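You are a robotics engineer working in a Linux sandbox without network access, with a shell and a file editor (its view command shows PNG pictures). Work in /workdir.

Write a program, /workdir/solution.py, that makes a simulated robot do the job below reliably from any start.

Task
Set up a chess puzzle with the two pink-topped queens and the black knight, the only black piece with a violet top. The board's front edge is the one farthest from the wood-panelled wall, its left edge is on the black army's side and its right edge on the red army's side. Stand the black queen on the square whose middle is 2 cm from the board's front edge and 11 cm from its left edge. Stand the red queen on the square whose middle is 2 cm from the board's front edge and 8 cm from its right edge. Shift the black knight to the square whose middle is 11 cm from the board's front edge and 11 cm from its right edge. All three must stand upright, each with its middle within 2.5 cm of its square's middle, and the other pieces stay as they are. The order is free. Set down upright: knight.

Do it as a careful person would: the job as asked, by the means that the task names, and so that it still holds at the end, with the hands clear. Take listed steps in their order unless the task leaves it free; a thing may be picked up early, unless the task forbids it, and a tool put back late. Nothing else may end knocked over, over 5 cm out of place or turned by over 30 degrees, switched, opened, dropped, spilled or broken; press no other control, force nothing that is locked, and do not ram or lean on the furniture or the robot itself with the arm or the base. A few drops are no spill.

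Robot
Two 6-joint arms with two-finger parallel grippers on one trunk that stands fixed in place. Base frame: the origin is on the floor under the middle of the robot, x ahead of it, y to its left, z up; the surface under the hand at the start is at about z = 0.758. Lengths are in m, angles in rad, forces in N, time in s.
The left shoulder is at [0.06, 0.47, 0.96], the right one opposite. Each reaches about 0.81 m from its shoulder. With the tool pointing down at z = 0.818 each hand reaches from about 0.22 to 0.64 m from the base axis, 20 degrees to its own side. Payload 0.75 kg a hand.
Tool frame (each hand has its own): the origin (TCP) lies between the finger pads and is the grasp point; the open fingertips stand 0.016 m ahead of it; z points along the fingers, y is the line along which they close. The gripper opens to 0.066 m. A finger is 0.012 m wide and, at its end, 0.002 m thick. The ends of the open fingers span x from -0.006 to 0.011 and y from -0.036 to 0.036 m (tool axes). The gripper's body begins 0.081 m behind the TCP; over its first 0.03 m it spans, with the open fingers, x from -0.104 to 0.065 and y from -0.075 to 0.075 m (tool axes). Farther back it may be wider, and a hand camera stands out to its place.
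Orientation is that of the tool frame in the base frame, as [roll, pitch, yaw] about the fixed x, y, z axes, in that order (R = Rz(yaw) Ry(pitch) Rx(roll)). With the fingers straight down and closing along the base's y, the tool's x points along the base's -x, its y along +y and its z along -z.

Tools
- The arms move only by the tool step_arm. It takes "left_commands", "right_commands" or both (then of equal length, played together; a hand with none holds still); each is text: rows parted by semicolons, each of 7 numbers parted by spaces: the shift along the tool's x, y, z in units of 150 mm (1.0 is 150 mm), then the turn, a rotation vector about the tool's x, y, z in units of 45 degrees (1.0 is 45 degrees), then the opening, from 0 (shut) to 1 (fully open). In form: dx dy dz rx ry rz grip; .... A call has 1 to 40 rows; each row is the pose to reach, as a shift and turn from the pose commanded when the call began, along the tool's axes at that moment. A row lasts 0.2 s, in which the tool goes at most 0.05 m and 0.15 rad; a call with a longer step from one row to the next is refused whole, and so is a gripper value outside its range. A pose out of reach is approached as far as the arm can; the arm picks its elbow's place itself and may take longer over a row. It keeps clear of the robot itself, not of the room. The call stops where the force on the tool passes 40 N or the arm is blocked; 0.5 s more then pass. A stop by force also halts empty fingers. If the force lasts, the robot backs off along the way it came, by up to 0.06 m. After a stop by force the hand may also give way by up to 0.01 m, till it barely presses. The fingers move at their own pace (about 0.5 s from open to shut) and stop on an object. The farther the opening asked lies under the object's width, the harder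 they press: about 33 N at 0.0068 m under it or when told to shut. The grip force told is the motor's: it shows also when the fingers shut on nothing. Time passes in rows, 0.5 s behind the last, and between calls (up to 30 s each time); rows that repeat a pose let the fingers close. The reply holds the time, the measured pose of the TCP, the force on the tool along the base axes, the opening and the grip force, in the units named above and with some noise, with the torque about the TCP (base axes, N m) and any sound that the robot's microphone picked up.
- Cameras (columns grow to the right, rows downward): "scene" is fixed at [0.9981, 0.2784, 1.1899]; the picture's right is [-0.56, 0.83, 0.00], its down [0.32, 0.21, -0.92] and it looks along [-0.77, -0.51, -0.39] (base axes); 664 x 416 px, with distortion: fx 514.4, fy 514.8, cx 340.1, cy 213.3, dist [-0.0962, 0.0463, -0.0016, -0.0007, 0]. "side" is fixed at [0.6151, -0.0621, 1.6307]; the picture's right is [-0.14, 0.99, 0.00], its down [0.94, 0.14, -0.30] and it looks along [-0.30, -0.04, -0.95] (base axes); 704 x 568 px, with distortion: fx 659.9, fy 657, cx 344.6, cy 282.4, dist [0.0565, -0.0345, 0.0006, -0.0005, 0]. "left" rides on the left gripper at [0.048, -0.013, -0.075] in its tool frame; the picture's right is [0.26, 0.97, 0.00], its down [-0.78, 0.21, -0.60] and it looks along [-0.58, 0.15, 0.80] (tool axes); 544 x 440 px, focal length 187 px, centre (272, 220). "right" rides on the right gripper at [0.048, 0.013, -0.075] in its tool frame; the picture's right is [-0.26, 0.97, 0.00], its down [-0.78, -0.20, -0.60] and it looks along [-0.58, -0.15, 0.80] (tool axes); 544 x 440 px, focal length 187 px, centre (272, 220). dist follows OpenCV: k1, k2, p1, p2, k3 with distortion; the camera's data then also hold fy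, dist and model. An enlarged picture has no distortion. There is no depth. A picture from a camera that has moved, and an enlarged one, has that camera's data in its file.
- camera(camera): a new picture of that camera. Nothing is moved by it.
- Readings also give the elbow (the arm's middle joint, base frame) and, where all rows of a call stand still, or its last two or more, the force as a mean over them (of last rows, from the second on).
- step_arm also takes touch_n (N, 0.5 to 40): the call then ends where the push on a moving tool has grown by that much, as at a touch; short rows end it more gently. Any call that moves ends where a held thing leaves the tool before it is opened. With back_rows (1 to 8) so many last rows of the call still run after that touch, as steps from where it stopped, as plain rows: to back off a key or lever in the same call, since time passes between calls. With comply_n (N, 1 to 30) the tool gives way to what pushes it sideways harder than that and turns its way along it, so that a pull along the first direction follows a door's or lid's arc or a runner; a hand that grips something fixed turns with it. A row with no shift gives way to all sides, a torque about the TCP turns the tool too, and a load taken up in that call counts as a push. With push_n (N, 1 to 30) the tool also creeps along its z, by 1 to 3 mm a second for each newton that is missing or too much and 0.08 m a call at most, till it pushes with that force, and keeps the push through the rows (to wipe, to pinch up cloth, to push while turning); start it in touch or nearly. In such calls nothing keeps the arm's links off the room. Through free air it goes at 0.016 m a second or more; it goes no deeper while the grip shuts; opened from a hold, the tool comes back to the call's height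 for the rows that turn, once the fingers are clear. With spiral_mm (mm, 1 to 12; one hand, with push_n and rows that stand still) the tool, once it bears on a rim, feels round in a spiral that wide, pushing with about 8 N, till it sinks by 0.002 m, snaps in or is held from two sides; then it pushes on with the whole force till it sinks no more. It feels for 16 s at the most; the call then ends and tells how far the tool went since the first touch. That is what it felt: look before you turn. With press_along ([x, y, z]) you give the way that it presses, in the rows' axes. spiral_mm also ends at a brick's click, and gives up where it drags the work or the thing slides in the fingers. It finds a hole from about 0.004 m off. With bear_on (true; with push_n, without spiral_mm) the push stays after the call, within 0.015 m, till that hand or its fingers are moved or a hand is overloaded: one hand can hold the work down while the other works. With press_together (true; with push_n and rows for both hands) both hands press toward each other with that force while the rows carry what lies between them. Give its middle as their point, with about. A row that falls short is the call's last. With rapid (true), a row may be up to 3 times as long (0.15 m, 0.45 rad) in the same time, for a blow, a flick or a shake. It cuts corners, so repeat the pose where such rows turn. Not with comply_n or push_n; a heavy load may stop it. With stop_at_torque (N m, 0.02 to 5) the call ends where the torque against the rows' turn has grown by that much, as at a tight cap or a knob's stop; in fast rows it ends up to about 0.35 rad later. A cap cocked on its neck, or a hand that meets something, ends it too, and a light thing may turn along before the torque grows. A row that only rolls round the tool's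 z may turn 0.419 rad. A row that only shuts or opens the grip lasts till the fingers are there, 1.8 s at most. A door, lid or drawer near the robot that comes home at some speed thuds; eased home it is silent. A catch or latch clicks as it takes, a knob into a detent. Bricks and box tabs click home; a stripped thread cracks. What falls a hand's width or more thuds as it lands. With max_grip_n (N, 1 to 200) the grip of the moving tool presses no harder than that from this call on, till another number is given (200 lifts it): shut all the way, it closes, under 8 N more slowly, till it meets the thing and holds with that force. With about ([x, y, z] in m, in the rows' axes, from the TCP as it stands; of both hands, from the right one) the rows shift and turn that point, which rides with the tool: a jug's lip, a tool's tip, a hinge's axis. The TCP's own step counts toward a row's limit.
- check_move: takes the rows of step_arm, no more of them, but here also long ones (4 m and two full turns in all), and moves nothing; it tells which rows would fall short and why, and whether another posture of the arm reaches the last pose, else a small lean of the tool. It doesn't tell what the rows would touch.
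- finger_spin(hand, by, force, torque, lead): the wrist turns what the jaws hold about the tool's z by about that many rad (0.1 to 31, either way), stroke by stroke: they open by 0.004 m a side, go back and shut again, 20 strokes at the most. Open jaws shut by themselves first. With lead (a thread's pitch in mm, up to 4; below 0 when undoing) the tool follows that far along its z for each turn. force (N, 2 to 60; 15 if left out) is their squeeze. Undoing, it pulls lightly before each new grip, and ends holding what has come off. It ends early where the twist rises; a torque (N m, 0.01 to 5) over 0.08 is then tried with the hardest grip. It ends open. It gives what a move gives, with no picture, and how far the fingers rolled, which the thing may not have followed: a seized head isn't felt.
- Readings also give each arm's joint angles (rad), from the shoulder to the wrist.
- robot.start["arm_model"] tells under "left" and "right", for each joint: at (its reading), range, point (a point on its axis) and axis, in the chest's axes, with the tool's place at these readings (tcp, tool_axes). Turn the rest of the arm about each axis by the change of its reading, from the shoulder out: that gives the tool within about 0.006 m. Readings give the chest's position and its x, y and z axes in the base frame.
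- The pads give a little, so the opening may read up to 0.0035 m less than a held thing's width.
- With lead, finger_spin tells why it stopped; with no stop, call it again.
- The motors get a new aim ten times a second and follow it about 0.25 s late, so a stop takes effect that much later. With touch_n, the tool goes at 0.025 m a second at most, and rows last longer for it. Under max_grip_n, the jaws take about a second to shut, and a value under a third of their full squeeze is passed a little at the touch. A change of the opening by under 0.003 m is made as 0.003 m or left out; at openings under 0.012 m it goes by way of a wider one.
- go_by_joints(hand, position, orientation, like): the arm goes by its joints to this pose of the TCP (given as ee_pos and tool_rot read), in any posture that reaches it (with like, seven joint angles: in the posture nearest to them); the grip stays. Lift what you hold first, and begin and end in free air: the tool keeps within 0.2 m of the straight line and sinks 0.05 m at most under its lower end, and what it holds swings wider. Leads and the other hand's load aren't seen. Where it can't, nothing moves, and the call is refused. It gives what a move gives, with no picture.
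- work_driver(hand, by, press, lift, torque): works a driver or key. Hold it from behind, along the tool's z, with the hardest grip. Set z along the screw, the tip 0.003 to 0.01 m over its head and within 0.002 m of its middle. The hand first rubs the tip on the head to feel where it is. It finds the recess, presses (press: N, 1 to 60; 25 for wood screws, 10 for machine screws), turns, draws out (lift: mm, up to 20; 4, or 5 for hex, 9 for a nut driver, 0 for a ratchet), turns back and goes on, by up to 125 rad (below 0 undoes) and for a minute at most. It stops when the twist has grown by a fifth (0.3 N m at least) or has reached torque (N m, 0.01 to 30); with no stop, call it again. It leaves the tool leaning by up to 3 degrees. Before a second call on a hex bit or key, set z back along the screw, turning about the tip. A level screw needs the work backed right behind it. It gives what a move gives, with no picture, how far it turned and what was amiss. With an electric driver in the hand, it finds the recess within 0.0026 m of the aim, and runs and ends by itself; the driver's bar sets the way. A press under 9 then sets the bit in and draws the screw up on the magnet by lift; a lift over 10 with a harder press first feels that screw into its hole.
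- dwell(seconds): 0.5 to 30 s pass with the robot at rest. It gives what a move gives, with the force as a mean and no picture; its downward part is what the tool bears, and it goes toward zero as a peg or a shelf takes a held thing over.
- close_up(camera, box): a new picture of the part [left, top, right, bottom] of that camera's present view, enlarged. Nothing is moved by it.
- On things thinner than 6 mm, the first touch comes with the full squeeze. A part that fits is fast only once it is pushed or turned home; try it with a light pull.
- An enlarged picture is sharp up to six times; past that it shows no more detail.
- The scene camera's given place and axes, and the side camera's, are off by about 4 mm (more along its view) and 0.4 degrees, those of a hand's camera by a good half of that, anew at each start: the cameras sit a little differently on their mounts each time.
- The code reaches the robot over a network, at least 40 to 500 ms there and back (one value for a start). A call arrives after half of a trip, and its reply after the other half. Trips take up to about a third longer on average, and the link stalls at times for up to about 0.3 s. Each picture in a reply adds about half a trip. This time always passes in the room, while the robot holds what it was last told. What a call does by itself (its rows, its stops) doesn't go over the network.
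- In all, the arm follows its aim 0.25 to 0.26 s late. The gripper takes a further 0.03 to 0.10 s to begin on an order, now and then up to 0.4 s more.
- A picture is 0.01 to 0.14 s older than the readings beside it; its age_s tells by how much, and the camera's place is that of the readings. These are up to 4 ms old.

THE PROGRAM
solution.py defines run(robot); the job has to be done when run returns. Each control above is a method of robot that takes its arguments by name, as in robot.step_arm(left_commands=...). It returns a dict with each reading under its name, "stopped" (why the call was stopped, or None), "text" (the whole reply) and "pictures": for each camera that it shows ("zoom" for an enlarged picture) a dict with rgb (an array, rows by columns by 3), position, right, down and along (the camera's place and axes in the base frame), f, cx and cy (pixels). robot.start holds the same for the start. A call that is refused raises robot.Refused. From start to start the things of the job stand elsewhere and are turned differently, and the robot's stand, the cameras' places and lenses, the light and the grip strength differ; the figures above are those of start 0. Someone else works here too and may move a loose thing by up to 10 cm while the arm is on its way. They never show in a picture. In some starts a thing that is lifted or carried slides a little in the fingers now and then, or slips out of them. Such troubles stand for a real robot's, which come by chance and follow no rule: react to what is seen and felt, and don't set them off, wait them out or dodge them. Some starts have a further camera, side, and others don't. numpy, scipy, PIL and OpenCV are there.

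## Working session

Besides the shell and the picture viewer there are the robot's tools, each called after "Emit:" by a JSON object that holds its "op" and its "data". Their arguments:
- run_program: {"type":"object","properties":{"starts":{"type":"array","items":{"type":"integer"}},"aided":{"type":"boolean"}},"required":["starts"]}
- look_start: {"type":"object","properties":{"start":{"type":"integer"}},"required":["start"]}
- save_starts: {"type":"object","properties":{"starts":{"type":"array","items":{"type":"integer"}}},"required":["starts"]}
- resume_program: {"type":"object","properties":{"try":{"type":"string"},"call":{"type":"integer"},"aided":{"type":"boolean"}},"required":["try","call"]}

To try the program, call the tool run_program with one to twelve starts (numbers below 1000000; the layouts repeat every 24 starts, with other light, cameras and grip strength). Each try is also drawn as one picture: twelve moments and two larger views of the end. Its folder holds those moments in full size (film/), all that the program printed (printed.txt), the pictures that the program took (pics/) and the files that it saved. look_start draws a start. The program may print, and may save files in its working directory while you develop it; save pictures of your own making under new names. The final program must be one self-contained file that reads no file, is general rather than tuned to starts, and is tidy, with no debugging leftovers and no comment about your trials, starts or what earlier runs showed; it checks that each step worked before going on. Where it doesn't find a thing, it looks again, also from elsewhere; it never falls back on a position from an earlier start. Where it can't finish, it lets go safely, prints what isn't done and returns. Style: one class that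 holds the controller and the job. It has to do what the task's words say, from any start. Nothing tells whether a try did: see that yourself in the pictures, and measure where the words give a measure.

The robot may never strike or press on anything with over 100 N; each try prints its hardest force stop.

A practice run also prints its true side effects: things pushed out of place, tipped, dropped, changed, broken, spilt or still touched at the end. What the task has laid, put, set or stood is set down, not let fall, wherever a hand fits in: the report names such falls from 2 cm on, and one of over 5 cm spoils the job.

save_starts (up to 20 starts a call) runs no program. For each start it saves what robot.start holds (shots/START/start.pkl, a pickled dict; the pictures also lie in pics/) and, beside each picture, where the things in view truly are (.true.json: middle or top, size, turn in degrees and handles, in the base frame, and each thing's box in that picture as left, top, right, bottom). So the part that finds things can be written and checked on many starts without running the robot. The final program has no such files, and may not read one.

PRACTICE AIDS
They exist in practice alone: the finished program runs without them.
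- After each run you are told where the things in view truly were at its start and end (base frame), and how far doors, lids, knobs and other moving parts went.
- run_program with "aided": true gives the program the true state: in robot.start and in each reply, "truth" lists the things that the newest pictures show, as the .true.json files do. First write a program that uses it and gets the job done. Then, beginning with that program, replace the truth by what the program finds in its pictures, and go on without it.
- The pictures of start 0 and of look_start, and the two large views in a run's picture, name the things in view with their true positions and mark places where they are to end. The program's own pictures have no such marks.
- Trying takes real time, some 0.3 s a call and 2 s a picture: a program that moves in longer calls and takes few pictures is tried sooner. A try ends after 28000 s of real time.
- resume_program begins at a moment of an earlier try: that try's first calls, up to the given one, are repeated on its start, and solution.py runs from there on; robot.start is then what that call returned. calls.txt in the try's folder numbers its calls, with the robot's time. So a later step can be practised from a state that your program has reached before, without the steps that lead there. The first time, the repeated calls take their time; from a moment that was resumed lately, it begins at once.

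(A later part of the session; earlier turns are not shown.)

View /workdir/view/s.png

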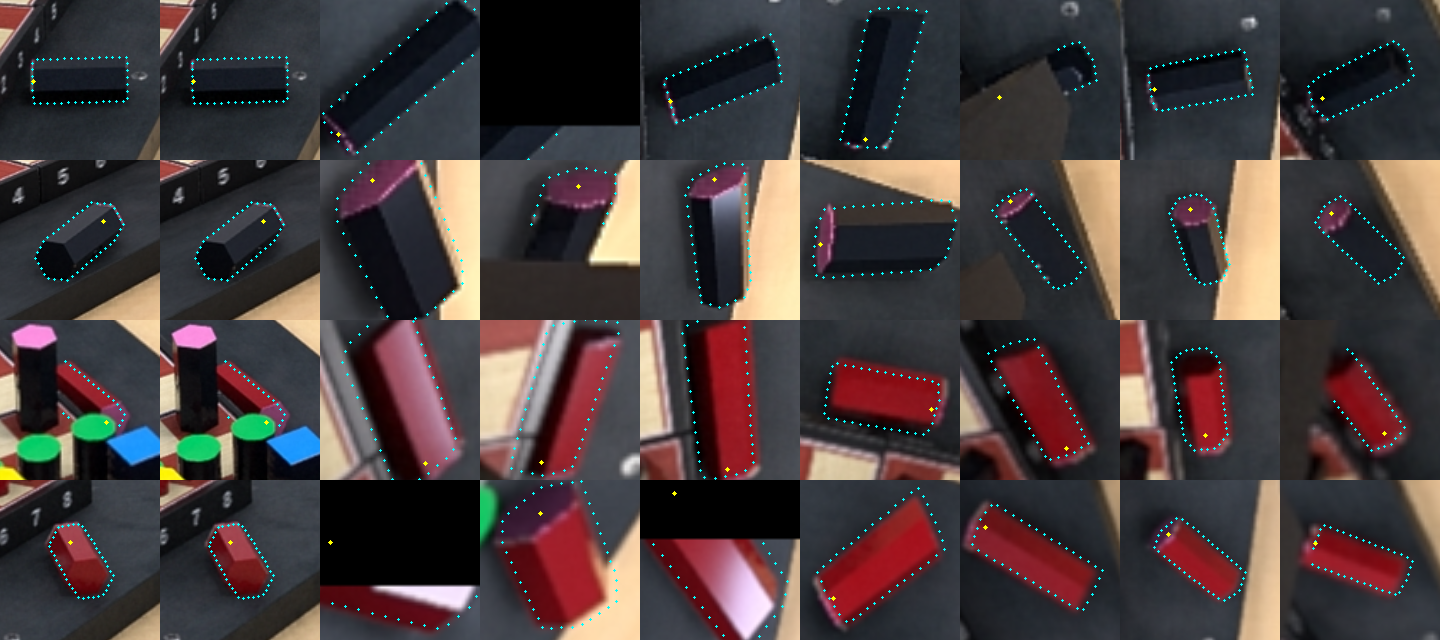

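```bash
cd /workdir && ls && cat build.sh && wc -l src/*.py && cat src/a_head.py src/b_arm.py
```

```text
build.sh
dev
pics
runs
shots
solution.py
src
src_ok1
src_ok2
src_ok3
start0
view
#!/bin/bash
# usage: build.sh [final|side|noside] [extra file]
cd /workdir; cat src/[a-e]_*.py > dev/core.py; cp dev/core.py solution.py
if [ "$1" != final ]; then cat src/z_debug.py >> solution.py; [ "$1" = noside ] && echo "NOSIDE = True" >> solution.py || echo "NOSIDE = False" >> solution.py; [ -n "$2" ] && cat $2 >> solution.py; fi
python3 -c "import ast;ast.parse(open('/workdir/solution.py').read())"
  204 src/a_head.py
  254 src/b_arm.py
  335 src/c_cam.py
  349 src/d_pieces.py
  337 src/e_job.py
   69 src/z_debug.py
 1548 total
"""Set up the chess puzzle: both queens onto the board, the black knight onto its new square.

The board's squares serve as a calibration target for all cameras. That gives the true pose of
the hand, which the motors read only roughly, and a map of the pieces, found by their coloured
tops. Each piece is measured again just before it is gripped, while it is held and after it has
been set down; one that was moved or has slipped is looked for and taken again.

Poses are pairs (p, R) in the base frame. The board's frame has its origin in the middle of the
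playing surface, x toward the red army (right) and y toward the back edge. A piece's frame has
its origin in the middle of its top, z from foot to top and x toward a corner.
"""
from collections import namedtuple
from contextlib import suppress
from copy import copy
from itertools import product
from types import SimpleNamespace

import cv2
import numpy as np
from scipy.ndimage import maximum_filter1d
from scipy.optimize import least_squares
from scipy.spatial.transform import Rotation

UP = np.array([0.0, 0.0, 1.0])

# The folding board. Its halves lie a seam apart; each has its own pitch and shift of the files.
BOARD_HALF = 0.1235
SQUARE = 0.028
HALF_SEAM = 0.0017
FILES_OF_HALF = {-1: (0.02819, -0.0018), 1: (0.02796, 0.0)}
# The heights at which the board is looked for, and how far under its squares mat and table lie.
WORK_LEVELS = np.arange(0.70, 0.87, 0.02)
MAT_DEPTH = 0.020
TABLE_DEPTH = 0.038

# Where the task wants each piece, in the board's frame.
GOALS = {
    "black knight": (BOARD_HALF - 0.11, 0.11 - BOARD_HALF),
    "black queen": (0.11 - BOARD_HALF, 0.02 - BOARD_HALF),
    "red queen": (BOARD_HALF - 0.08, 0.02 - BOARD_HALF),
}
GOAL_TOLERANCE = 0.018
ROUNDS = 10

# The pieces are prisms; low and high bound the hue, saturation and value of their tops.
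KINDS = {
    name: SimpleNamespace(name=name, low=low, high=high, height=height, corners=corners, radius=radius)
    for name, low, high, height, corners, radius in (
        ("pawn", (125, 0.50, 0.20), (172, 1.00, 1), 0.0297, 12, 0.0092),
        ("rook", (190, 0.55, 0.35), (221, 1.00, 1), 0.0352, 4, 0.0133),
        ("knight", (228, 0.45, 0.22), (262, 1.00, 1), 0.0404, 5, 0.0111),
        ("bishop", (48, 0.62, 0.40), (68, 1.00, 1), 0.0404, 8, 0.0103),
        ("queen", (285, 0.15, 0.35), (340, 0.64, 1), 0.0460, 6, 0.01075),
        ("king", (336, 0.65, 0.42), (352, 1.00, 1), 0.0510, 8, 0.0101),
    )
}

LYING_HEIGHT = 0.009
# A body that is redder than this belongs to the red army.
REDNESS = 0.27

# The hand, in tool axes. The fingers converge, so they pinch close to their ends.
PINCH = np.array([0.003, 0.0, 0.0125])
FULL_GAP = 0.066
FINGER_PLAY = 0.014
GRIP_FORCE = 20.0
# Straight stretches of a finger's outline as its hand's camera sees it; y counts from the pad.
FINGER_OUTLINE = np.array([
    [[0.0080, 0.0032, 0.0137], [0.0145, 0.0169, -0.0181]],
    [[-0.0018, -0.0001, 0.0153], [0.0077, 0.0, 0.0155]],
    [[-0.0119, 0.0027, -0.0123], [-0.0018, -0.0001, 0.0153]],
])
# Spheres (x, y, z, radius) round the camera, the bracket opposite, the motor and the rail.
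HAND_BODY = np.array(
    [[0.054, 0.0145, -0.083, 0.014], [0.034, 0.0145, -0.088, 0.010], [-0.097, 0, -0.125, 0.036],
     [-0.050, 0, -0.135, 0.020], [-0.005, 0, -0.130, 0.038], [0, 0, -0.190, 0.040]]
    + [[x, y, -0.094, 0.016] for x in (-0.013, 0.013) for y in np.linspace(-0.064, 0.064, 7)]
)

# The arm: which of the seven readings are joints, and how far the wrist is taken from the shoulder.
JOINTS = [0, 1, 3, 4, 5, 6]
EASY_REACH = 0.578
FULL_REACH = 0.598

# Where the hand looks from: the point aimed at (board's x and y), the distance and the hand's swing.
VIEWPOINTS = (
    (0.02, 0.0, 0.20, 0.0), (0.04, 0.05, 0.16, 0.6), (-0.07, 0.02, 0.17, 0.0), (-0.05, -0.10, 0.16, 0.3),
    (0.03, -0.12, 0.16, -0.9), (0.03, -0.27, 0.16, 0.0), (0.12, -0.14, 0.11, 0.4), (0.15, -0.28, 0.18, -0.2),
    (-0.10, -0.24, 0.16, 0.0), (0.14, 0.0, 0.11, 0.0), (0.0, -0.36, 0.16, -0.3), (0.22, -0.18, 0.14, 0.4),
)
SHORT_TOUR = 8
HEADINGS = np.radians(np.arange(0, 360, 6))
RAISING_LEAN = np.radians(47)
TRAVEL_HEIGHT = 0.10
HOVER = 0.045
CARRY_CLEARANCE = 0.014

# One pick and place: the tool's poses for both, the fingers' opening, the place and how the piece ends there.
Plan = namedtuple("Plan", "cost take put gap spot upright")


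def turn(vector):
    """The rotation matrix of a rotation vector."""
    return cv2.Rodrigues(np.asarray(vector, float))[0]


def turn_vector(matrix):
    return Rotation.from_matrix(matrix).as_rotvec()


def unit(vectors):
    return vectors / (np.linalg.norm(vectors, axis=-1, keepdims=True) + 1e-12)


def wrap(angle, period=2 * np.pi):
    return (angle + period / 2) % period - period / 2


def bearing(vector):
    return np.arctan2(vector[1], vector[0])


def tool_axes(heading, lean):
    """The tool with its fingers leaning from straight down toward the heading, closing level."""
    return turn(heading * UP) @ turn([0, -lean, 0]) @ np.diag([-1.0, 1.0, -1.0])


def heading_of(R):
    return bearing(R[:, 1]) - np.pi / 2


def tilt_of(R):
    return np.arccos(np.clip(R[2, 2], -1, 1))


def lattice(xs, ys):
    """Points at the height zero, a row for each y and a column for each x."""
    return np.stack(np.meshgrid(xs, ys, [0.0]), -1)[:, :, 0]


def disc(radius, spacing):
    """Level offsets that fill a circle."""
    steps = np.arange(-round(radius / spacing), round(radius / spacing) + 1) * spacing
    points = lattice(steps, steps).reshape(-1, 3)
    return points[np.linalg.norm(points, axis=1) <= radius]


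def project(view, points):
    """Pixels of points; those behind the camera land far outside the picture."""
    local = (points - view.p) @ view.R
    return local[..., :2] / np.maximum(local[..., 2:], 1e-6) * view.focus + view.centre


def rays(view, pixels):
    flat = (np.asarray(pixels, float) - view.centre) / view.focus
    return unit(np.concatenate([flat, np.ones_like(flat[..., :1])], -1) @ view.R.T)


def on_level(view, pixels, z):
    """Where the rays of these pixels meet the height z."""
    ray = rays(view, pixels)
    return view.p + ray * (z - view.p[2]) / np.minimum(ray[..., 2:], -1e-3)


def sample(image, pixels):
    """The image's values at these pixels, zero outside it."""
    shape = pixels.shape[:-1]
    grid = np.clip(pixels, -1e4, 1e4).reshape(-1, shape[-1], 2).astype(np.float32)
    return cv2.remap(image, grid, None, cv2.INTER_LINEAR).reshape(*shape, *image.shape[2:])


def steepest_rise(profiles):
    """Where each row rises most steeply, from -1 (its start) to 1 (its end)."""
    slope = np.gradient(cv2.GaussianBlur(profiles, (0, 1), 1.5), axis=1)
    row, last = np.arange(len(slope)), slope.shape[1] - 1
    peak = np.clip(slope.argmax(1), 1, last - 1)
    before, at, after = slope[row, peak - 1], slope[row, peak], slope[row, peak + 1]
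    peak = peak + np.clip(0.5 * (before - after) / np.minimum(before - 2 * at + after, -1e-6), -1, 1)
    return 2 * peak / last - 1


class ChessPuzzle:
    """The controller and the job. A step that didn't work raises RuntimeError."""

    def __init__(self, robot):
        self.robot = robot
        self.random = np.random.default_rng(0)
        self.arms = {side: self.make_arm(side) for side in ("left", "right")}
        self.arm = self.arms["right"]
        self.read(robot.start)
        for side, arm in self.arms.items():
            camera = self.make_view(robot.start["pictures"][side], side)
            arm.mount = (arm.R.T @ (camera.p - arm.p), arm.R.T @ camera.R)
        self.fixed = {name: self.make_view(picture, name)
                      for name, picture in robot.start["pictures"].items() if name not in self.arms}
        self.squares, self.light, self.edges, self.edge_normals = self.board_pattern()
        self.board = None
        self.mat_front = -BOARD_HALF
        self.spare_spots = []
        self.first_survey = None
        self.pieces = []
        self.named = {}
        self.held = None

    # ------------------------------------------------------------------ kinematics

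    def make_arm(self, side):
        start = self.robot.start
        model = start["arm_model"][side]
        chest, chest_axes = np.array(start["chest position"]), np.array(start["chest axes"])
        points = chest + np.array(model["point"])[JOINTS] @ chest_axes
        tcp = chest + np.array(model["tcp"]) @ chest_axes
        # The readings' error is modelled by offsets of the joints, of the tool and of the base.
        spread = np.r_[0.015, 0.01, 0.01, 0.05, 0.03, 0.04, [0.002] * 3, [0.01] * 3, [0.005] * 3, [0.008] * 3]
        return SimpleNamespace(
            side=side, zero=np.array(model["at"])[JOINTS], points=points, tcp=tcp, shoulder=points[1],
            axes=unit(np.array(model["axis"])[JOINTS] @ chest_axes),
            tool=turn(turn_vector((np.array(model["tool_axes"]) @ chest_axes).T)),
            hand_length=np.linalg.norm(tcp - points[4]),
            length=np.linalg.norm(points[2] - points[1]) + np.linalg.norm(points[4] - points[2]),
            offsets=np.zeros(18), offset_cov=np.diag(spread ** 2),
            command=None, opening=FULL_GAP, calibrated=False)

    def read(self, reply):
        """Take over a reply's readings; the tool's pose refines the coarsely told joint angles."""
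        weight = np.array([6, 6, 6, 1.5, 1.5, 1.5])
        for side, arm in self.arms.items():
            arm.p = np.array(reply[f"{side}_ee_pos"])
            arm.R = Rotation.from_euler("xyz", reply[f"{side}_tool_rot"]).as_matrix()
            arm.gap = reply[f"{side}_finger_gap"]
            q = np.array(reply[f"{side}_joint angles"])[JOINTS]
            p, R, jacobian = self.forward(arm, q)
            rows = jacobian * weight[:, None]
            miss = weight * np.r_[arm.p - p, turn_vector(arm.R @ R.T)]
            arm.q = q + np.linalg.solve(rows.T @ rows + np.eye(6), rows.T @ miss)

    @staticmethod
    def forward(arm, q):
        """The tool's pose as it would be read at the joint angles q, and its Jacobian."""
        R, shift, axes, points = np.eye(3), np.zeros(3), [], []
        for axis, point, angle in zip(arm.axes, arm.points, q - arm.zero):
            axes.append(R @ axis)
            points.append(R @ point + shift)
            step = turn(axis * angle)
            shift = shift + R @ (point - step @ point)
            R = R @ step
        p = R @ arm.tcp + shift
        return p, R @ arm.tool, np.hstack([np.cross(axes, p - np.array(points)), axes]).T

    def error_model(self, q):
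        """The read pose at q, and the matrix that takes the offsets to the tool's shift and turn."""
        p, R, jacobian = self.forward(self.arm, q)
        return p, R, np.hstack([jacobian, np.kron(np.eye(2), R), np.eye(6)])

    def true_pose(self, q=None):
        """Where the tool truly is, now or at the joint angles q."""
        p, R, model = self.error_model(self.arm.q if q is None else q)
        error = model @ self.arm.offsets
        return p + error[:3], turn(error[3:]) @ R

    def inverse(self, p, R, q, fine=False):
        """Joint angles near q for a true pose. A fine move spares the shoulder, which sticks most."""
        weight = np.array([1, 1, 1, 0.03, 0.03, 0.03] if fine else [1, 1, 1, 0.2, 0.2, 0.2])
        q = q.copy()
        for _ in range(60):
            at, axes = self.true_pose(q)
            rows = self.forward(self.arm, q)[2] * weight[:, None] * [1, not fine, 1, 1, 1, 1]
            miss = weight * np.r_[p - at, turn_vector(R @ axes.T)]
            step = np.linalg.solve(rows.T @ rows + 1e-5 * np.eye(6), rows.T @ miss)
            q += step * min(1, 0.15 / (np.abs(step).max() + 1e-12))
            if np.abs(step).max() < 1e-4:
                break
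        return q

    def wrist(self, p, R):
        """From the shoulder to the wrist, with the tool at this pose."""
        return p - self.arm.hand_length * R[:, 2] - self.arm.shoulder

    def swing(self, p, R):
        """How far the tool's heading is off the arm's direction at this pose."""
        return wrap(heading_of(R) - bearing(self.wrist(p, R)))

    def wrist_angles(self, p, R):
        """How far the forearm is twisted, the wrist is bent and the tool is rolled at this pose."""
        wrist, swing = self.wrist(p, R), self.swing(p, R)
        elbow_axis = unit(np.array([-wrist[1], wrist[0], 0]))
        forearm = turn(np.arccos(min(1, np.linalg.norm(wrist) / self.arm.length)) * elbow_axis) @ unit(wrist)
        hinge = np.cross(forearm, R[:, 2])
        return (np.arctan2(elbow_axis @ R[:, 2], elbow_axis @ hinge), np.arccos(min(1, forearm @ R[:, 2])),
                wrap(np.arctan2(hinge @ R[:, 0], hinge @ R[:, 1]) + swing) - swing)

    def stretch(self, p, R):
        """How far the motors have to take the wrist from the shoulder for this true pose."""
        offsets = self.arm.offsets
        wrist = self.wrist(p, R)
        sag = np.arccos(min(1, np.linalg.norm(wrist) / self.arm.length))
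        slant = R @ offsets[9:12] + offsets[15:]
        wrist += self.arm.hand_length * np.cross(slant, R[:, 2]) - R @ offsets[6:9] - offsets[12:15]
        return np.linalg.norm(wrist) + offsets[2] * self.arm.length * np.sin(sag) / 2

    def reachable(self, p, R, limit=FULL_REACH):
        stretch = self.stretch(p, R)
        if abs(self.swing(p, R)) > 2.7 or not 0.27 < stretch <= limit:
            return False
        upper_arm_slope = np.arcsin(unit(self.wrist(p, R))[2]) + np.arccos(min(1, stretch / self.arm.length))
        twist, bend, roll = self.wrist_angles(p, R)
        return upper_arm_slope > 0.19 and abs(twist) < 2.2 and 0.3 < bend < 2.05 and abs(roll) < 2.8

    # ------------------------------------------------------------------ motion

    def lag(self, q, sense):
        """How far gravity and friction leave each joint off its aim when it last went in this sense."""
        p, R, _ = self.forward(self.arm, q)
        lever = np.linalg.norm(self.wrist(p, R)[:2])
        sag = np.array([0, 0.052 * lever, 0.006, 0, 0.001, 0])
        friction = np.array([0.0026, 0.0095 + 0.024 * lever, 0.007, 0.003, 0.004, 0.003])
        return sag - sense * friction

    def send(self, poses, **options):
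        """Command these poses, a row each, and tell whether the call ran to its end."""
        arm = self.arm
        origin, axes = arm.command
        rows = [np.r_[axes.T @ (p - origin) / 0.15, turn_vector(axes.T @ R) / (np.pi / 4), arm.opening / FULL_GAP]
                for p, R in poses]
        text = "; ".join(" ".join(f"{number:.6f}" for number in row) for row in rows)
        reply = self.robot.step_arm(**{f"{arm.side}_commands": text}, **options)
        self.read(reply)
        arm.command = poses[-1]
        if reply["stopped"] or "out of reach" in reply["text"]:
            self.take_command()
        if self.held and arm.gap < 0.010:
            self.held = None
            raise RuntimeError("the piece slipped out of the fingers")
        if self.held and reply["stopped"]:
            self.measure_held()
        return not reply["stopped"]

    def follow(self, path):
        """Take the joints along a path, aiming past it by their lag; at its end they are eased."""
        arm = self.arm
        sense, settled, aims = np.zeros(6), arm.q, []
        for q in path:
            going = np.abs(q - settled) > 0.0008
            sense, settled = np.where(going, np.sign(q - settled), sense), np.where(going, q, settled)
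            if not aims:
                aims.append(arm.q - self.lag(arm.q, sense))
            aims.append(q - self.lag(q, sense))
        aims += [aims[-1], path[-1] - self.lag(path[-1], 0.3 * sense)]
        poses = [arm.command]
        for aim in aims:
            poses += self.between(poses[-1], self.forward(arm, aim)[:2], 0.045, 0.14)
        return all(self.send(poses[first:first + 40]) for first in range(1, len(poses), 40))

    @staticmethod
    def between(start, end, step, angle):
        """Evenly spaced poses after start, up to end."""
        shift, rotation = end[0] - start[0], turn_vector(end[1] @ start[1].T)
        count = int(max(np.linalg.norm(shift) / step, np.linalg.norm(rotation) / angle)) + 1
        return [(start[0] + part * shift, turn(part * rotation) @ start[1])
                for part in np.arange(1, count + 1) / count]

    def joint_path(self, waypoints, step, fine):
        """Joint angles, a set for each row, that take the tool through the waypoints and slow it at the ends."""
        poses = [self.true_pose()]
        for waypoint in waypoints:
            poses += self.between(poses[-1], waypoint, 0.008, 0.08)
        path, rows = [self.arm.q], [0.0]
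        for (before, _), (p, R) in zip(poses, poses[1:]):
            path.append(self.inverse(*self.within_reach(p, R, FULL_REACH + 0.003), path[-1], fine))
            joint_rows = np.abs(path[-1] - path[-2]) / [0.06, 0.05, 0.07, 0.1, 0.1, 0.12]
            rows.append(rows[-1] + max(np.linalg.norm(p - before) / step, joint_rows.max(), 1e-6))
        pace = np.cumsum(np.r_[0.5, np.ones(int(rows[-1])), 0.5])
        return np.array([np.interp(pace / pace[-1] * rows[-1], rows, joint) for joint in np.transpose(path)]).T

    def move(self, *waypoints, step=0.02, fine=False):
        """Move the tool through true poses. Friction alone can trip a stop, so slower tries follow one."""
        for pace in np.minimum(step, [step, 0.006, 0.004]):
            finished = self.follow(self.joint_path(waypoints, pace, fine))
            here, axes = self.true_pose()
            misses = [np.linalg.norm(p - here) + 0.05 * np.linalg.norm(turn_vector(R @ axes.T)) for p, R in waypoints]
            if finished and misses[-1] < 0.02:
                return
            waypoints = waypoints[int(np.argmin(misses)):]
        raise RuntimeError("the arm did not get where it was sent")

    def rise(self, height):
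        p, R = self.true_pose()
        self.move((p + height * UP, R), step=0.006)

    def sweep(self, start, end, part, ease):
        """The tool's axes a part of the way between two poses, turning the way that the wrist allows.

        ease is the share of its lean that the tool gives up halfway.
        """
        spin = self.swing(*end) - self.swing(*start) + bearing(self.wrist(*end)) - bearing(self.wrist(*start))
        R = turn(part * spin * UP) @ turn(part * turn_vector(turn(-spin * UP) @ end[1] @ start[1].T)) @ start[1]
        return turn(ease * np.sin(np.pi * part) * np.cross(UP, R[:, 2])) @ R

    def home_in(self, p, R):
        """Bring the tool the last few millimetres to p, most closely along the line that the fingers close on."""
        for _ in range(4):
            miss = (self.true_pose()[0] - p) @ R
            if (np.abs(miss) < [0.0018, 0.001, 0.0018]).all():
                return
            self.move((p, R), step=0.005, fine=np.linalg.norm(miss) < 0.005)
        if np.linalg.norm(self.true_pose()[0] - p) > 0.005:
            raise RuntimeError("the hand did not settle at the piece")

    def within_reach(self, p, R, limit=FULL_REACH):
        """This pose, drawn toward the shoulder if it lies too far out."""
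        return p - max(0, self.stretch(p, R) - limit) * unit(self.wrist(p, R) * [1, 1, 0]), R

    def raised(self, p, R):
        """This pose, lifted if need be so that the whole hand passes over every piece."""
        body = self.hand_spheres(p, R, FULL_GAP)
        lowest = min((body[:, 2] - body[:, 3]).min() + 0.016, p[2])
        return self.within_reach(p + UP * max(0, self.board[0][2] + TRAVEL_HEIGHT - lowest), R)

    def travel(self, p, R):
        """Take the empty hand up, over and down to a pose; it leans less on the way if the wrist would straighten."""
        start, end = self.raised(*self.true_pose()), self.raised(p, R)
        ways = [[self.raised(start[0] + part * (end[0] - start[0]), self.sweep(start, end, part, ease))
                 for part in np.linspace(0, 1, 13)] for ease in (0, 0.5, 1)]
        self.move(*max(ways, key=lambda way: sum(self.reachable(*pose, np.inf) for pose in way)), (p, R))

    def viewpoint(self, target, distance, swing=0.0):
        """The most upright easy pose that points at a target from this far, swung off the arm's direction."""
        for share in (1, 0.5, 0):
            heading = bearing(target - self.arm.shoulder) + share * swing
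            for lean in np.radians(np.arange(0, 46, 3)):
                R = tool_axes(heading, lean)
                p = target - distance * R[:, 2]
                if self.reachable(p, R, EASY_REACH):
                    return p, R
        return self.within_reach(p, R, EASY_REACH)

    def set_opening(self, gap, **options):
        self.arm.opening = gap
        if not any(self.send([self.arm.command] * 3, **options) for _ in range(3)):
            raise RuntimeError("the fingers were stopped")

    def take_command(self):
        """Aim the joints so that the arm stays where it is, which makes the commanded pose known exactly."""
        arm = self.arm
        p, R = arm.command = self.forward(arm, arm.q - self.lag(arm.q, 0))[:2]
        with suppress(self.robot.Refused):
            self.read(self.robot.go_by_joints(hand=arm.side, position=p.tolist(), like=np.insert(arm.q, 2, 0).tolist(),
                                              orientation=Rotation.from_matrix(R).as_euler("xyz").tolist()))

    def park(self):
        """Draw the hand back and up, clear of the work and of the other arm."""
        shoulder = self.arm.shoulder
        heading = -np.sign(shoulder[1]) * 0.75
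        pose = shoulder + [0.30 * np.cos(heading), 0.30 * np.sin(heading), 0.15], tool_axes(heading, 0.15)
        if self.board:
            self.travel(*pose)
        else:
            self.move(pose)
```

```bash
cd /workdir && cat src/e_job.py
```

```text
    # ------------------------------------------------------------------ planning

    def hand_spheres(self, p, R, gap):
        """Spheres (x, y, z, radius) that cover the hand at this pose and opening."""
        back = np.array([0.0015, 0.005, 0.009, 0.014, 0.02, 0.027, 0.035, 0.045, 0.058, 0.072, 0.086])
        taper = np.minimum(back, 0.055)
        radius = 0.0014 + 0.165 * taper
        finger = np.vstack([np.stack([x, gap / 2 + 0.103 * taper + radius, 0.0158 - back, radius], -1)
                            for x in (0.0085 + 0.205 * taper - 0.7 * radius, 0.003 - 0.08 * taper,
                                      -0.0025 - 0.37 * taper + 0.7 * radius)])
        mirror = 1 if self.arm.side == "right" else -1
        spheres = np.vstack([finger, finger * [1, -1, 1, 1], HAND_BODY * [1, mirror, 1, 1]])
        return np.c_[p + spheres[:, :3] @ R.T, spheres[:, 3]]

    @staticmethod
    def piece_spheres(kind, p, R):
        depths = np.linspace(kind.radius, kind.height - kind.radius, 4)
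        return np.c_[p - depths[:, None] * R[:, 2], np.full(4, kind.radius)]

    def obstacles(self, but):
        """Upright cylinders (x, y, top, radius) round all pieces but one."""
        cylinders = []
        for piece in self.pieces:
            if piece is not but and piece.R[2, 2] > 0.9:
                cylinders.append([*piece.p, piece.kind.radius])
            elif piece is not but:
                cylinders += list(self.piece_spheres(piece.kind, piece.p, piece.R) + [0, 0, 0.011, 0.004])
        return np.array(cylinders)

    @staticmethod
    def room(spheres, cylinders):
        """The least distance from the spheres to the cylinders."""
        aside = np.linalg.norm(spheres[:, None, :2] - cylinders[:, :2], axis=-1) - cylinders[:, 3]
        above = spheres[:, 2:3] - cylinders[:, 2]
        distance = np.hypot(np.maximum(aside, 0), np.maximum(above, 0)) + np.minimum(np.maximum(aside, above), 0)
        return (distance - spheres[:, 3:]).min()

    def headroom(self, spheres, cylinders, margin):
        """How far the spheres can sink before they meet anything within the margin of them."""
        outside, heights = self.surfaces(spheres[:, :3])
        aside = np.linalg.norm(spheres[:, None, :2] - cylinders[:, :2], axis=-1) - cylinders[:, 3]
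        near = np.hstack([outside, aside]) < spheres[:, 3:] + margin
        ground = np.where(near, np.r_[heights, cylinders[:, 2]], 0).max(1)
        return (spheres[:, 2] - spheres[:, 3] - ground).min()

    def pose_cost(self, p, R, gap, cylinders):
        """How awkward or cramped it is to work at this pose; infinite where it can't be done."""
        if not (self.reachable(p, R) and self.reachable(p + HOVER * UP, R)):
            return np.inf
        spheres = self.hand_spheres(p, R, gap)
        room = self.room(spheres, cylinders)
        if room < 0.0005 or self.headroom(spheres, cylinders[:0], 0.002) < 0.001:
            return np.inf
        body_room = self.headroom(spheres[-len(HAND_BODY):], cylinders, 0.005)
        strain = max(0, self.stretch(p, R) - 0.565) / (FULL_REACH - 0.565)
        twist, _, roll = self.wrist_angles(p, R)
        return (8 * np.exp(-room / 0.004) + 4 * np.exp(-max(0, body_room) / 0.006) + 3 * strain ** 3
                + 0.15 * roll ** 2 + 0.05 * twist ** 4)

    def best_pose(self, point, lean, headings, gap, cylinders, penalties=0.0):
        """The cheapest way (cost, pose) to pinch at a point with this lean and one of these headings."""
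        poses = [(point - R @ PINCH, R) for R in (tool_axes(heading, lean) for heading in headings)]
        costs = np.array([self.pose_cost(*pose, gap, cylinders) for pose in poses]) + penalties
        return costs.min(), poses[costs.argmin()]

    def shifts(self, piece, spots):
        """Yields plans to take a standing piece, square on to a side, and stand it on one of the spots."""
        kind, cylinders = piece.kind, self.obstacles(piece)
        gap = 2 * kind.radius + FINGER_PLAY
        square_on = bearing(piece.R[:, 0]) + np.pi / kind.corners + np.pi / 2
        askew = 25 * wrap(HEADINGS, np.pi / kind.corners * (2 - kind.corners % 2)) ** 2
        for depth, penalty in ((0.021, 0), (0.017, 0.3), (0.013, 0.9), (0.009, 2.5)):
            for lean in np.radians(np.arange(0, 46, 3)):
                cost, take = self.best_pose(piece.p - depth * UP, lean, square_on + HEADINGS, gap, cylinders, askew)
                for spot in spots if cost < np.inf else ():
                    more, put = self.best_pose(spot + (kind.height - depth) * UP, lean, HEADINGS, gap, cylinders)
                    yield Plan(cost + more + penalty + 2 * lean ** 2, take, put, gap, spot, True)

    def raisings(self, piece, spots):
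        """Yields plans to take a lying piece with the fingers leaning toward its foot, and to stand it on a spot."""
        kind, cylinders = piece.kind, self.obstacles(piece)
        gap, pinch = 2 * kind.radius + FINGER_PLAY, self.middle(piece) - 0.001 * UP
        for lean in RAISING_LEAN + np.radians([-6, -3, 0, 3, 6]):
            cost, take = self.best_pose(pinch, lean, [bearing(-piece.R[:, 2])], gap, cylinders)
            for spot in spots if cost < 8 else ():
                more, put = self.best_pose(spot + kind.height / 2 * UP, lean - tilt_of(piece.R), HEADINGS, gap, cylinders)
                yield Plan(cost + more + 5 * np.linalg.norm(spot - pinch), take, put, gap, spot, True)

    def turnings(self, piece, spots):
        """Yields plans to take a lying piece, across or end to end, and to lay it where and how it can be raised."""
        kind, cylinders = piece.kind, self.obstacles(piece)
        pinch, height = self.middle(piece) - 0.002 * UP, (LYING_HEIGHT - 0.001) * UP
        gaps = (2 * kind.radius + FINGER_PLAY, kind.height + FINGER_PLAY)
        to_raise = [maximum_filter1d([self.best_pose(spot + height, RAISING_LEAN, [heading], gaps[0], cylinders)[0]
                                      for heading in HEADINGS], 5, mode="wrap") for spot in spots]
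        for quarter in range(4):
            gap, offset = gaps[quarter % 2], quarter * np.pi / 2
            for lean in np.radians(np.arange(-24, 46, 6)):
                cost, take = self.best_pose(pinch, lean, [bearing(-piece.R[:, 2]) + offset], gap, cylinders)
                for spot, then in zip(spots, to_raise) if cost < np.inf else ():
                    more, put = self.best_pose(spot + height, lean, HEADINGS + offset, gap, cylinders, then)
                    yield Plan(cost + more + lean ** 2 + 5 * np.linalg.norm(spot - pinch), take, put, gap, spot, False)

    def free_spot(self, piece, near, reach):
        """The place within reach of a point where a piece stands best: flat, clear of others and close to it."""
        spots, cylinders = self.grounded(near + disc(reach, 0.002)), self.obstacles(piece)
        room = (np.linalg.norm(spots[:, None, :2] - cylinders[:, :2], axis=-1) - cylinders[:, 3]).min(1)
        room = np.minimum(room, np.abs(self.surfaces(spots)[0]).min(1)) - piece.kind.radius
        return spots[np.argmin(np.linalg.norm((spots - near)[:, :2], axis=1) + 0.04 * np.exp(-room / 0.004))]

    def plan(self, name):
        """The best next step for a piece with the working arm, or None; a spare spot serves where its square can't."""
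        piece = self.named[name]
        cylinders = self.obstacles(piece)
        spares = [spot for spot in self.spare_spots if self.room(np.array([[*spot, 0.04]]), cylinders) > 0]
        if tilt_of(piece.R) > 0.5:
            choices = [self.raisings(piece, spares), self.turnings(piece, spares)]
        else:
            shoulder = self.arms["right"].shoulder
            nearer = [spot for spot in spares if np.linalg.norm(spot - shoulder) < np.linalg.norm(piece.p - shoulder) - 0.03]
            choices = [self.shifts(piece, [self.free_spot(piece, self.goal(name), GOAL_TOLERANCE - 0.004)]),
                       self.shifts(piece, nearer)]
        for plans in choices:
            best = min(plans, key=lambda plan: plan.cost, default=None)
            if best and best.cost < np.inf:
                return best
        return None

    def load_spheres(self, p, R):
        """Spheres that cover the hand at this pose and the piece in it."""
        held = self.held
        return np.vstack([self.hand_spheres(p, R, self.arm.gap),
                          self.piece_spheres(held.piece.kind, p + R @ held.p, R @ held.R)])

    def route(self, end):
        """Waypoints that carry the held piece to above a pose, round the other pieces and close over the ground."""
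        start = self.true_pose()
        cylinders, best = self.obstacles(self.held.piece), (np.inf, None)
        turning = abs(self.swing(*end) - self.swing(*start)) + np.linalg.norm(end[1][2] - start[1][2])
        detours = [anchor + 0.05 * turn(angle * UP) @ self.board[1][:, 0]
                   for anchor in (start[0], end[0]) for angle in np.arange(8) * np.pi / 4]
        for ease, via in product((0, 0.6), [(start[0] + end[0]) / 2] + detours):
            corners = np.array([start[0], via, end[0]]) * [1, 1, 0]
            marks = np.r_[0, np.cumsum(np.linalg.norm(np.diff(corners, axis=0), axis=1) + 1e-9)]
            poses, heights, crowding = [], [], 0
            for part in np.linspace(0, 1, int(max(marks[-1] / 0.006, turning / 0.08)) + 2):
                p = np.array([np.interp(part * marks[-1], marks, axis) for axis in corners.T])
                R = self.sweep(start, end, part, ease)
                spheres = self.load_spheres(p, R)
                heights.append(CARRY_CLEARANCE - self.headroom(spheres, cylinders, 0.002))
                crowding += np.exp(-self.room(spheres + [0, 0, heights[-1], 0], cylinders) / 0.005)
                poses.append((p, R))
            heights = maximum_filter1d(heights, 5, mode="nearest")
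            poses = [(p + height * UP, R) for (p, R), height in zip(poses, heights)]
            cost = marks[-1] + 5 * heights.max() + 2 * heights.mean() + 0.03 * crowding + 0.2 * ease
            cost += 0.05 * sum(not self.reachable(*pose, FULL_REACH + 0.003) for pose in poses)
            if cost < best[0]:
                best = (cost, poses)
        return best[1]

    # ------------------------------------------------------------------ handling a piece

    def measure(self, piece):
        """Look at a piece from close by: at its top if it stands, at its outline if it lies."""
        view = self.watch()
        if tilt_of(piece.R) < 0.5:
            found = self.fit_top(piece, self.look_closely(piece.p, 0.024), (0.006, 0.006, 0.002), 0.004)
        else:
            found = self.fit_lying(piece, [view], 0.0015) > 0.15
        if not found:
            raise RuntimeError("the piece is not where it was expected")

    def measure_held(self):
        """See how the piece sits in the fingers, unless its top is turned away from the camera."""
        held, piece = self.held, self.held.piece
        p, R = self.true_pose()
        piece.p, piece.R = p + R @ held.p, R @ held.R
        facing = unit(self.arm.mount[0] - held.p) @ held.R[:, 2]
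        if facing < 0.12:
            return
        # A top that faces the camera tells little about its tilt.
        slant = 0.02 + 0.13 * (1 - facing ** 2)
        if self.fit_top(piece, self.look_closely(piece.p, 0.028), (0.004, 0.004, 0.006), slant):
            held.p, held.R = R.T @ (piece.p - p), R.T @ piece.R
        elif tilt_of(piece.R) < 0.5:
            raise RuntimeError("the piece is not seen in the fingers")

    def pick(self, piece, plan):
        offset, R = plan.take[0] - piece.p, plan.take[1]
        self.arm.opening = plan.gap
        self.move((piece.p + offset + 0.034 * UP, R), step=0.01)
        self.measure(piece)
        self.home_in(piece.p + offset + 0.029 * UP, R)
        self.move((piece.p + offset + 0.008 * UP, R), step=0.006)
        self.measure(piece)
        self.home_in(piece.p + offset, R)
        self.set_opening(0.0, max_grip_n=GRIP_FORCE)
        if not -0.009 < self.arm.gap - (plan.gap - FINGER_PLAY) < 0.003:
            raise RuntimeError("the fingers did not close on the piece")
        p, R = self.true_pose()
        self.held = SimpleNamespace(piece=piece, p=R.T @ (piece.p - p), R=R.T @ piece.R)
        self.measure_held()
        self.rise(CARRY_CLEARANCE)
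        self.measure_held()

    def carry(self, end):
        """Carry the piece to above a pose in short legs; after each, look whether it has slid."""
        held = self.held
        route, seat = self.route(end), held.p
        for leg in np.array_split(np.arange(len(route)), 1 + len(route) // 14):
            self.move(*[(p + R @ (seat - held.p), R) for p, R in route[leg[0]:leg[-1] + 1]], step=0.012)
            self.measure_held()
            if (held.p - PINCH) @ held.R[:, 2] < 0.004:
                raise RuntimeError("the piece has slid too far in the fingers")
            known = len(self.pieces)
            self.watch()
            newcomers = self.obstacles(held.piece)[known - 1:]
            if len(newcomers) and min(self.room(self.load_spheres(*pose), newcomers) for pose in route[leg[-1]:]) < 0.003:
                raise RuntimeError("another piece has come into the way")

    def landing(self, plan):
        """The tool's pose at which the held piece rests on the plan's spot."""
        if not plan.upright:
            return plan.put
        held, R = self.held, plan.put[1]
        R = turn(unit(np.cross(R @ held.R[:, 2], UP)) * tilt_of(R @ held.R)) @ R
        return plan.spot + held.piece.kind.height * UP - R @ held.p, R

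    def set_down(self, spot):
        """Lower the held piece onto a spot till it is seen to touch."""
        piece = self.held.piece
        for height in (0.005, -0.0015, -0.002, -0.002):
            p, R = self.true_pose()
            above = self.prism(piece)[:, 2].min() - spot[2]
            if above < 0.0015:
                return
            self.move((p + (spot - self.middle(piece)) * [1, 1, 0] + (height - above) * UP, R), step=0.003)
            self.measure_held()

    def release(self):
        """Open the fingers a little, unless they are open or empty already, and draw them off upward."""
        self.held = None
        if self.arm.opening == 0 and self.arm.gap > 0.004:
            self.set_opening(min(FULL_GAP, self.arm.gap + 0.003 + FINGER_PLAY))
        self.rise(HOVER - 0.005)

    def let_go(self):
        """Get clear after a trouble; a piece that is still held is first set down close by."""
        with suppress(RuntimeError):
            if self.held:
                piece = self.held.piece
                with suppress(RuntimeError):
                    self.measure_held()
                spot, (p, R) = self.free_spot(piece, self.middle(piece), 0.04), self.true_pose()
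                self.move(*self.route((p + spot - self.middle(piece), R)), step=0.008)
                self.measure_held()
                self.set_down(spot)
        self.release()
        self.move(self.raised(*self.true_pose()))

    # ------------------------------------------------------------------ the job

    def goal(self, name):
        """The middle of the square that the task's measures name."""
        return self.from_board(self.squares[np.linalg.norm(self.squares[:, :2] - GOALS[name], axis=1).argmin()])

    def undone(self):
        """The names of the pieces that are not known to stand on their squares."""
        return [name for name in GOALS if name not in self.named or tilt_of(self.named[name].R) > 0.1
                or np.linalg.norm((self.named[name].p - self.goal(name))[:2]) > GOAL_TOLERANCE]

    def change_hands(self, side):
        if self.arm.side != side:
            self.park()
            self.arm = self.arms[side]

    def advance(self, name):
        """Take a piece one step on: onto its square if that can be done, else to where it can."""
        if name not in self.named:
            raise RuntimeError(f"the {name} was not found")
        piece, plan = self.named[name], self.plan(name)
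        if not plan:
            self.change_hands("left")
            if not self.arm.calibrated and self.plan(name):
                self.calibrate_hand()
            plan = self.plan(name)
        if plan:
            self.travel(plan.take[0] + HOVER * UP, plan.take[1])
            self.measure(piece)
            plan = self.plan(name)
        if not plan:
            raise RuntimeError(f"no grip fits the {name}")
        self.pick(piece, plan)
        self.carry(self.landing(plan))
        self.set_down(plan.spot)
        self.release()
        if plan.upright:
            piece.p, piece.R = plan.spot + piece.kind.height * UP, turn(bearing(piece.R[:, 0]) * UP)
            self.measure(piece)

    def work(self):
        """Handle the pieces in turn; after a trouble, a step halfway and at the end, look at everything again."""
        setbacks = dict.fromkeys(GOALS, 0)
        for _ in range(ROUNDS):
            for name in sorted(self.undone(), key=lambda name: setbacks[name] // 3):
                try:
                    self.advance(name)
                except (RuntimeError, self.robot.Refused) as trouble:
                    print(f"With the {name}: {trouble}. Looking again.")
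                    setbacks[name] += 1
                    self.let_go()
                    break
                if name in self.undone():
                    break
            self.change_hands("right")
            self.survey_again()
            if not self.undone():
                return

    def run(self):
        try:
            for side in ("left", "right"):
                self.arm = self.arms[side]
                self.take_command()
                self.park()
            self.survey()
            self.work()
        except (RuntimeError, self.robot.Refused) as trouble:
            print(f"Giving up: {trouble}.")
        with suppress(RuntimeError, self.robot.Refused):
            self.park()
        for name in self.undone():
            print(f"Not done: the {name} is not seen standing on its square.")


def run(robot):
    ChessPuzzle(robot).run()
```

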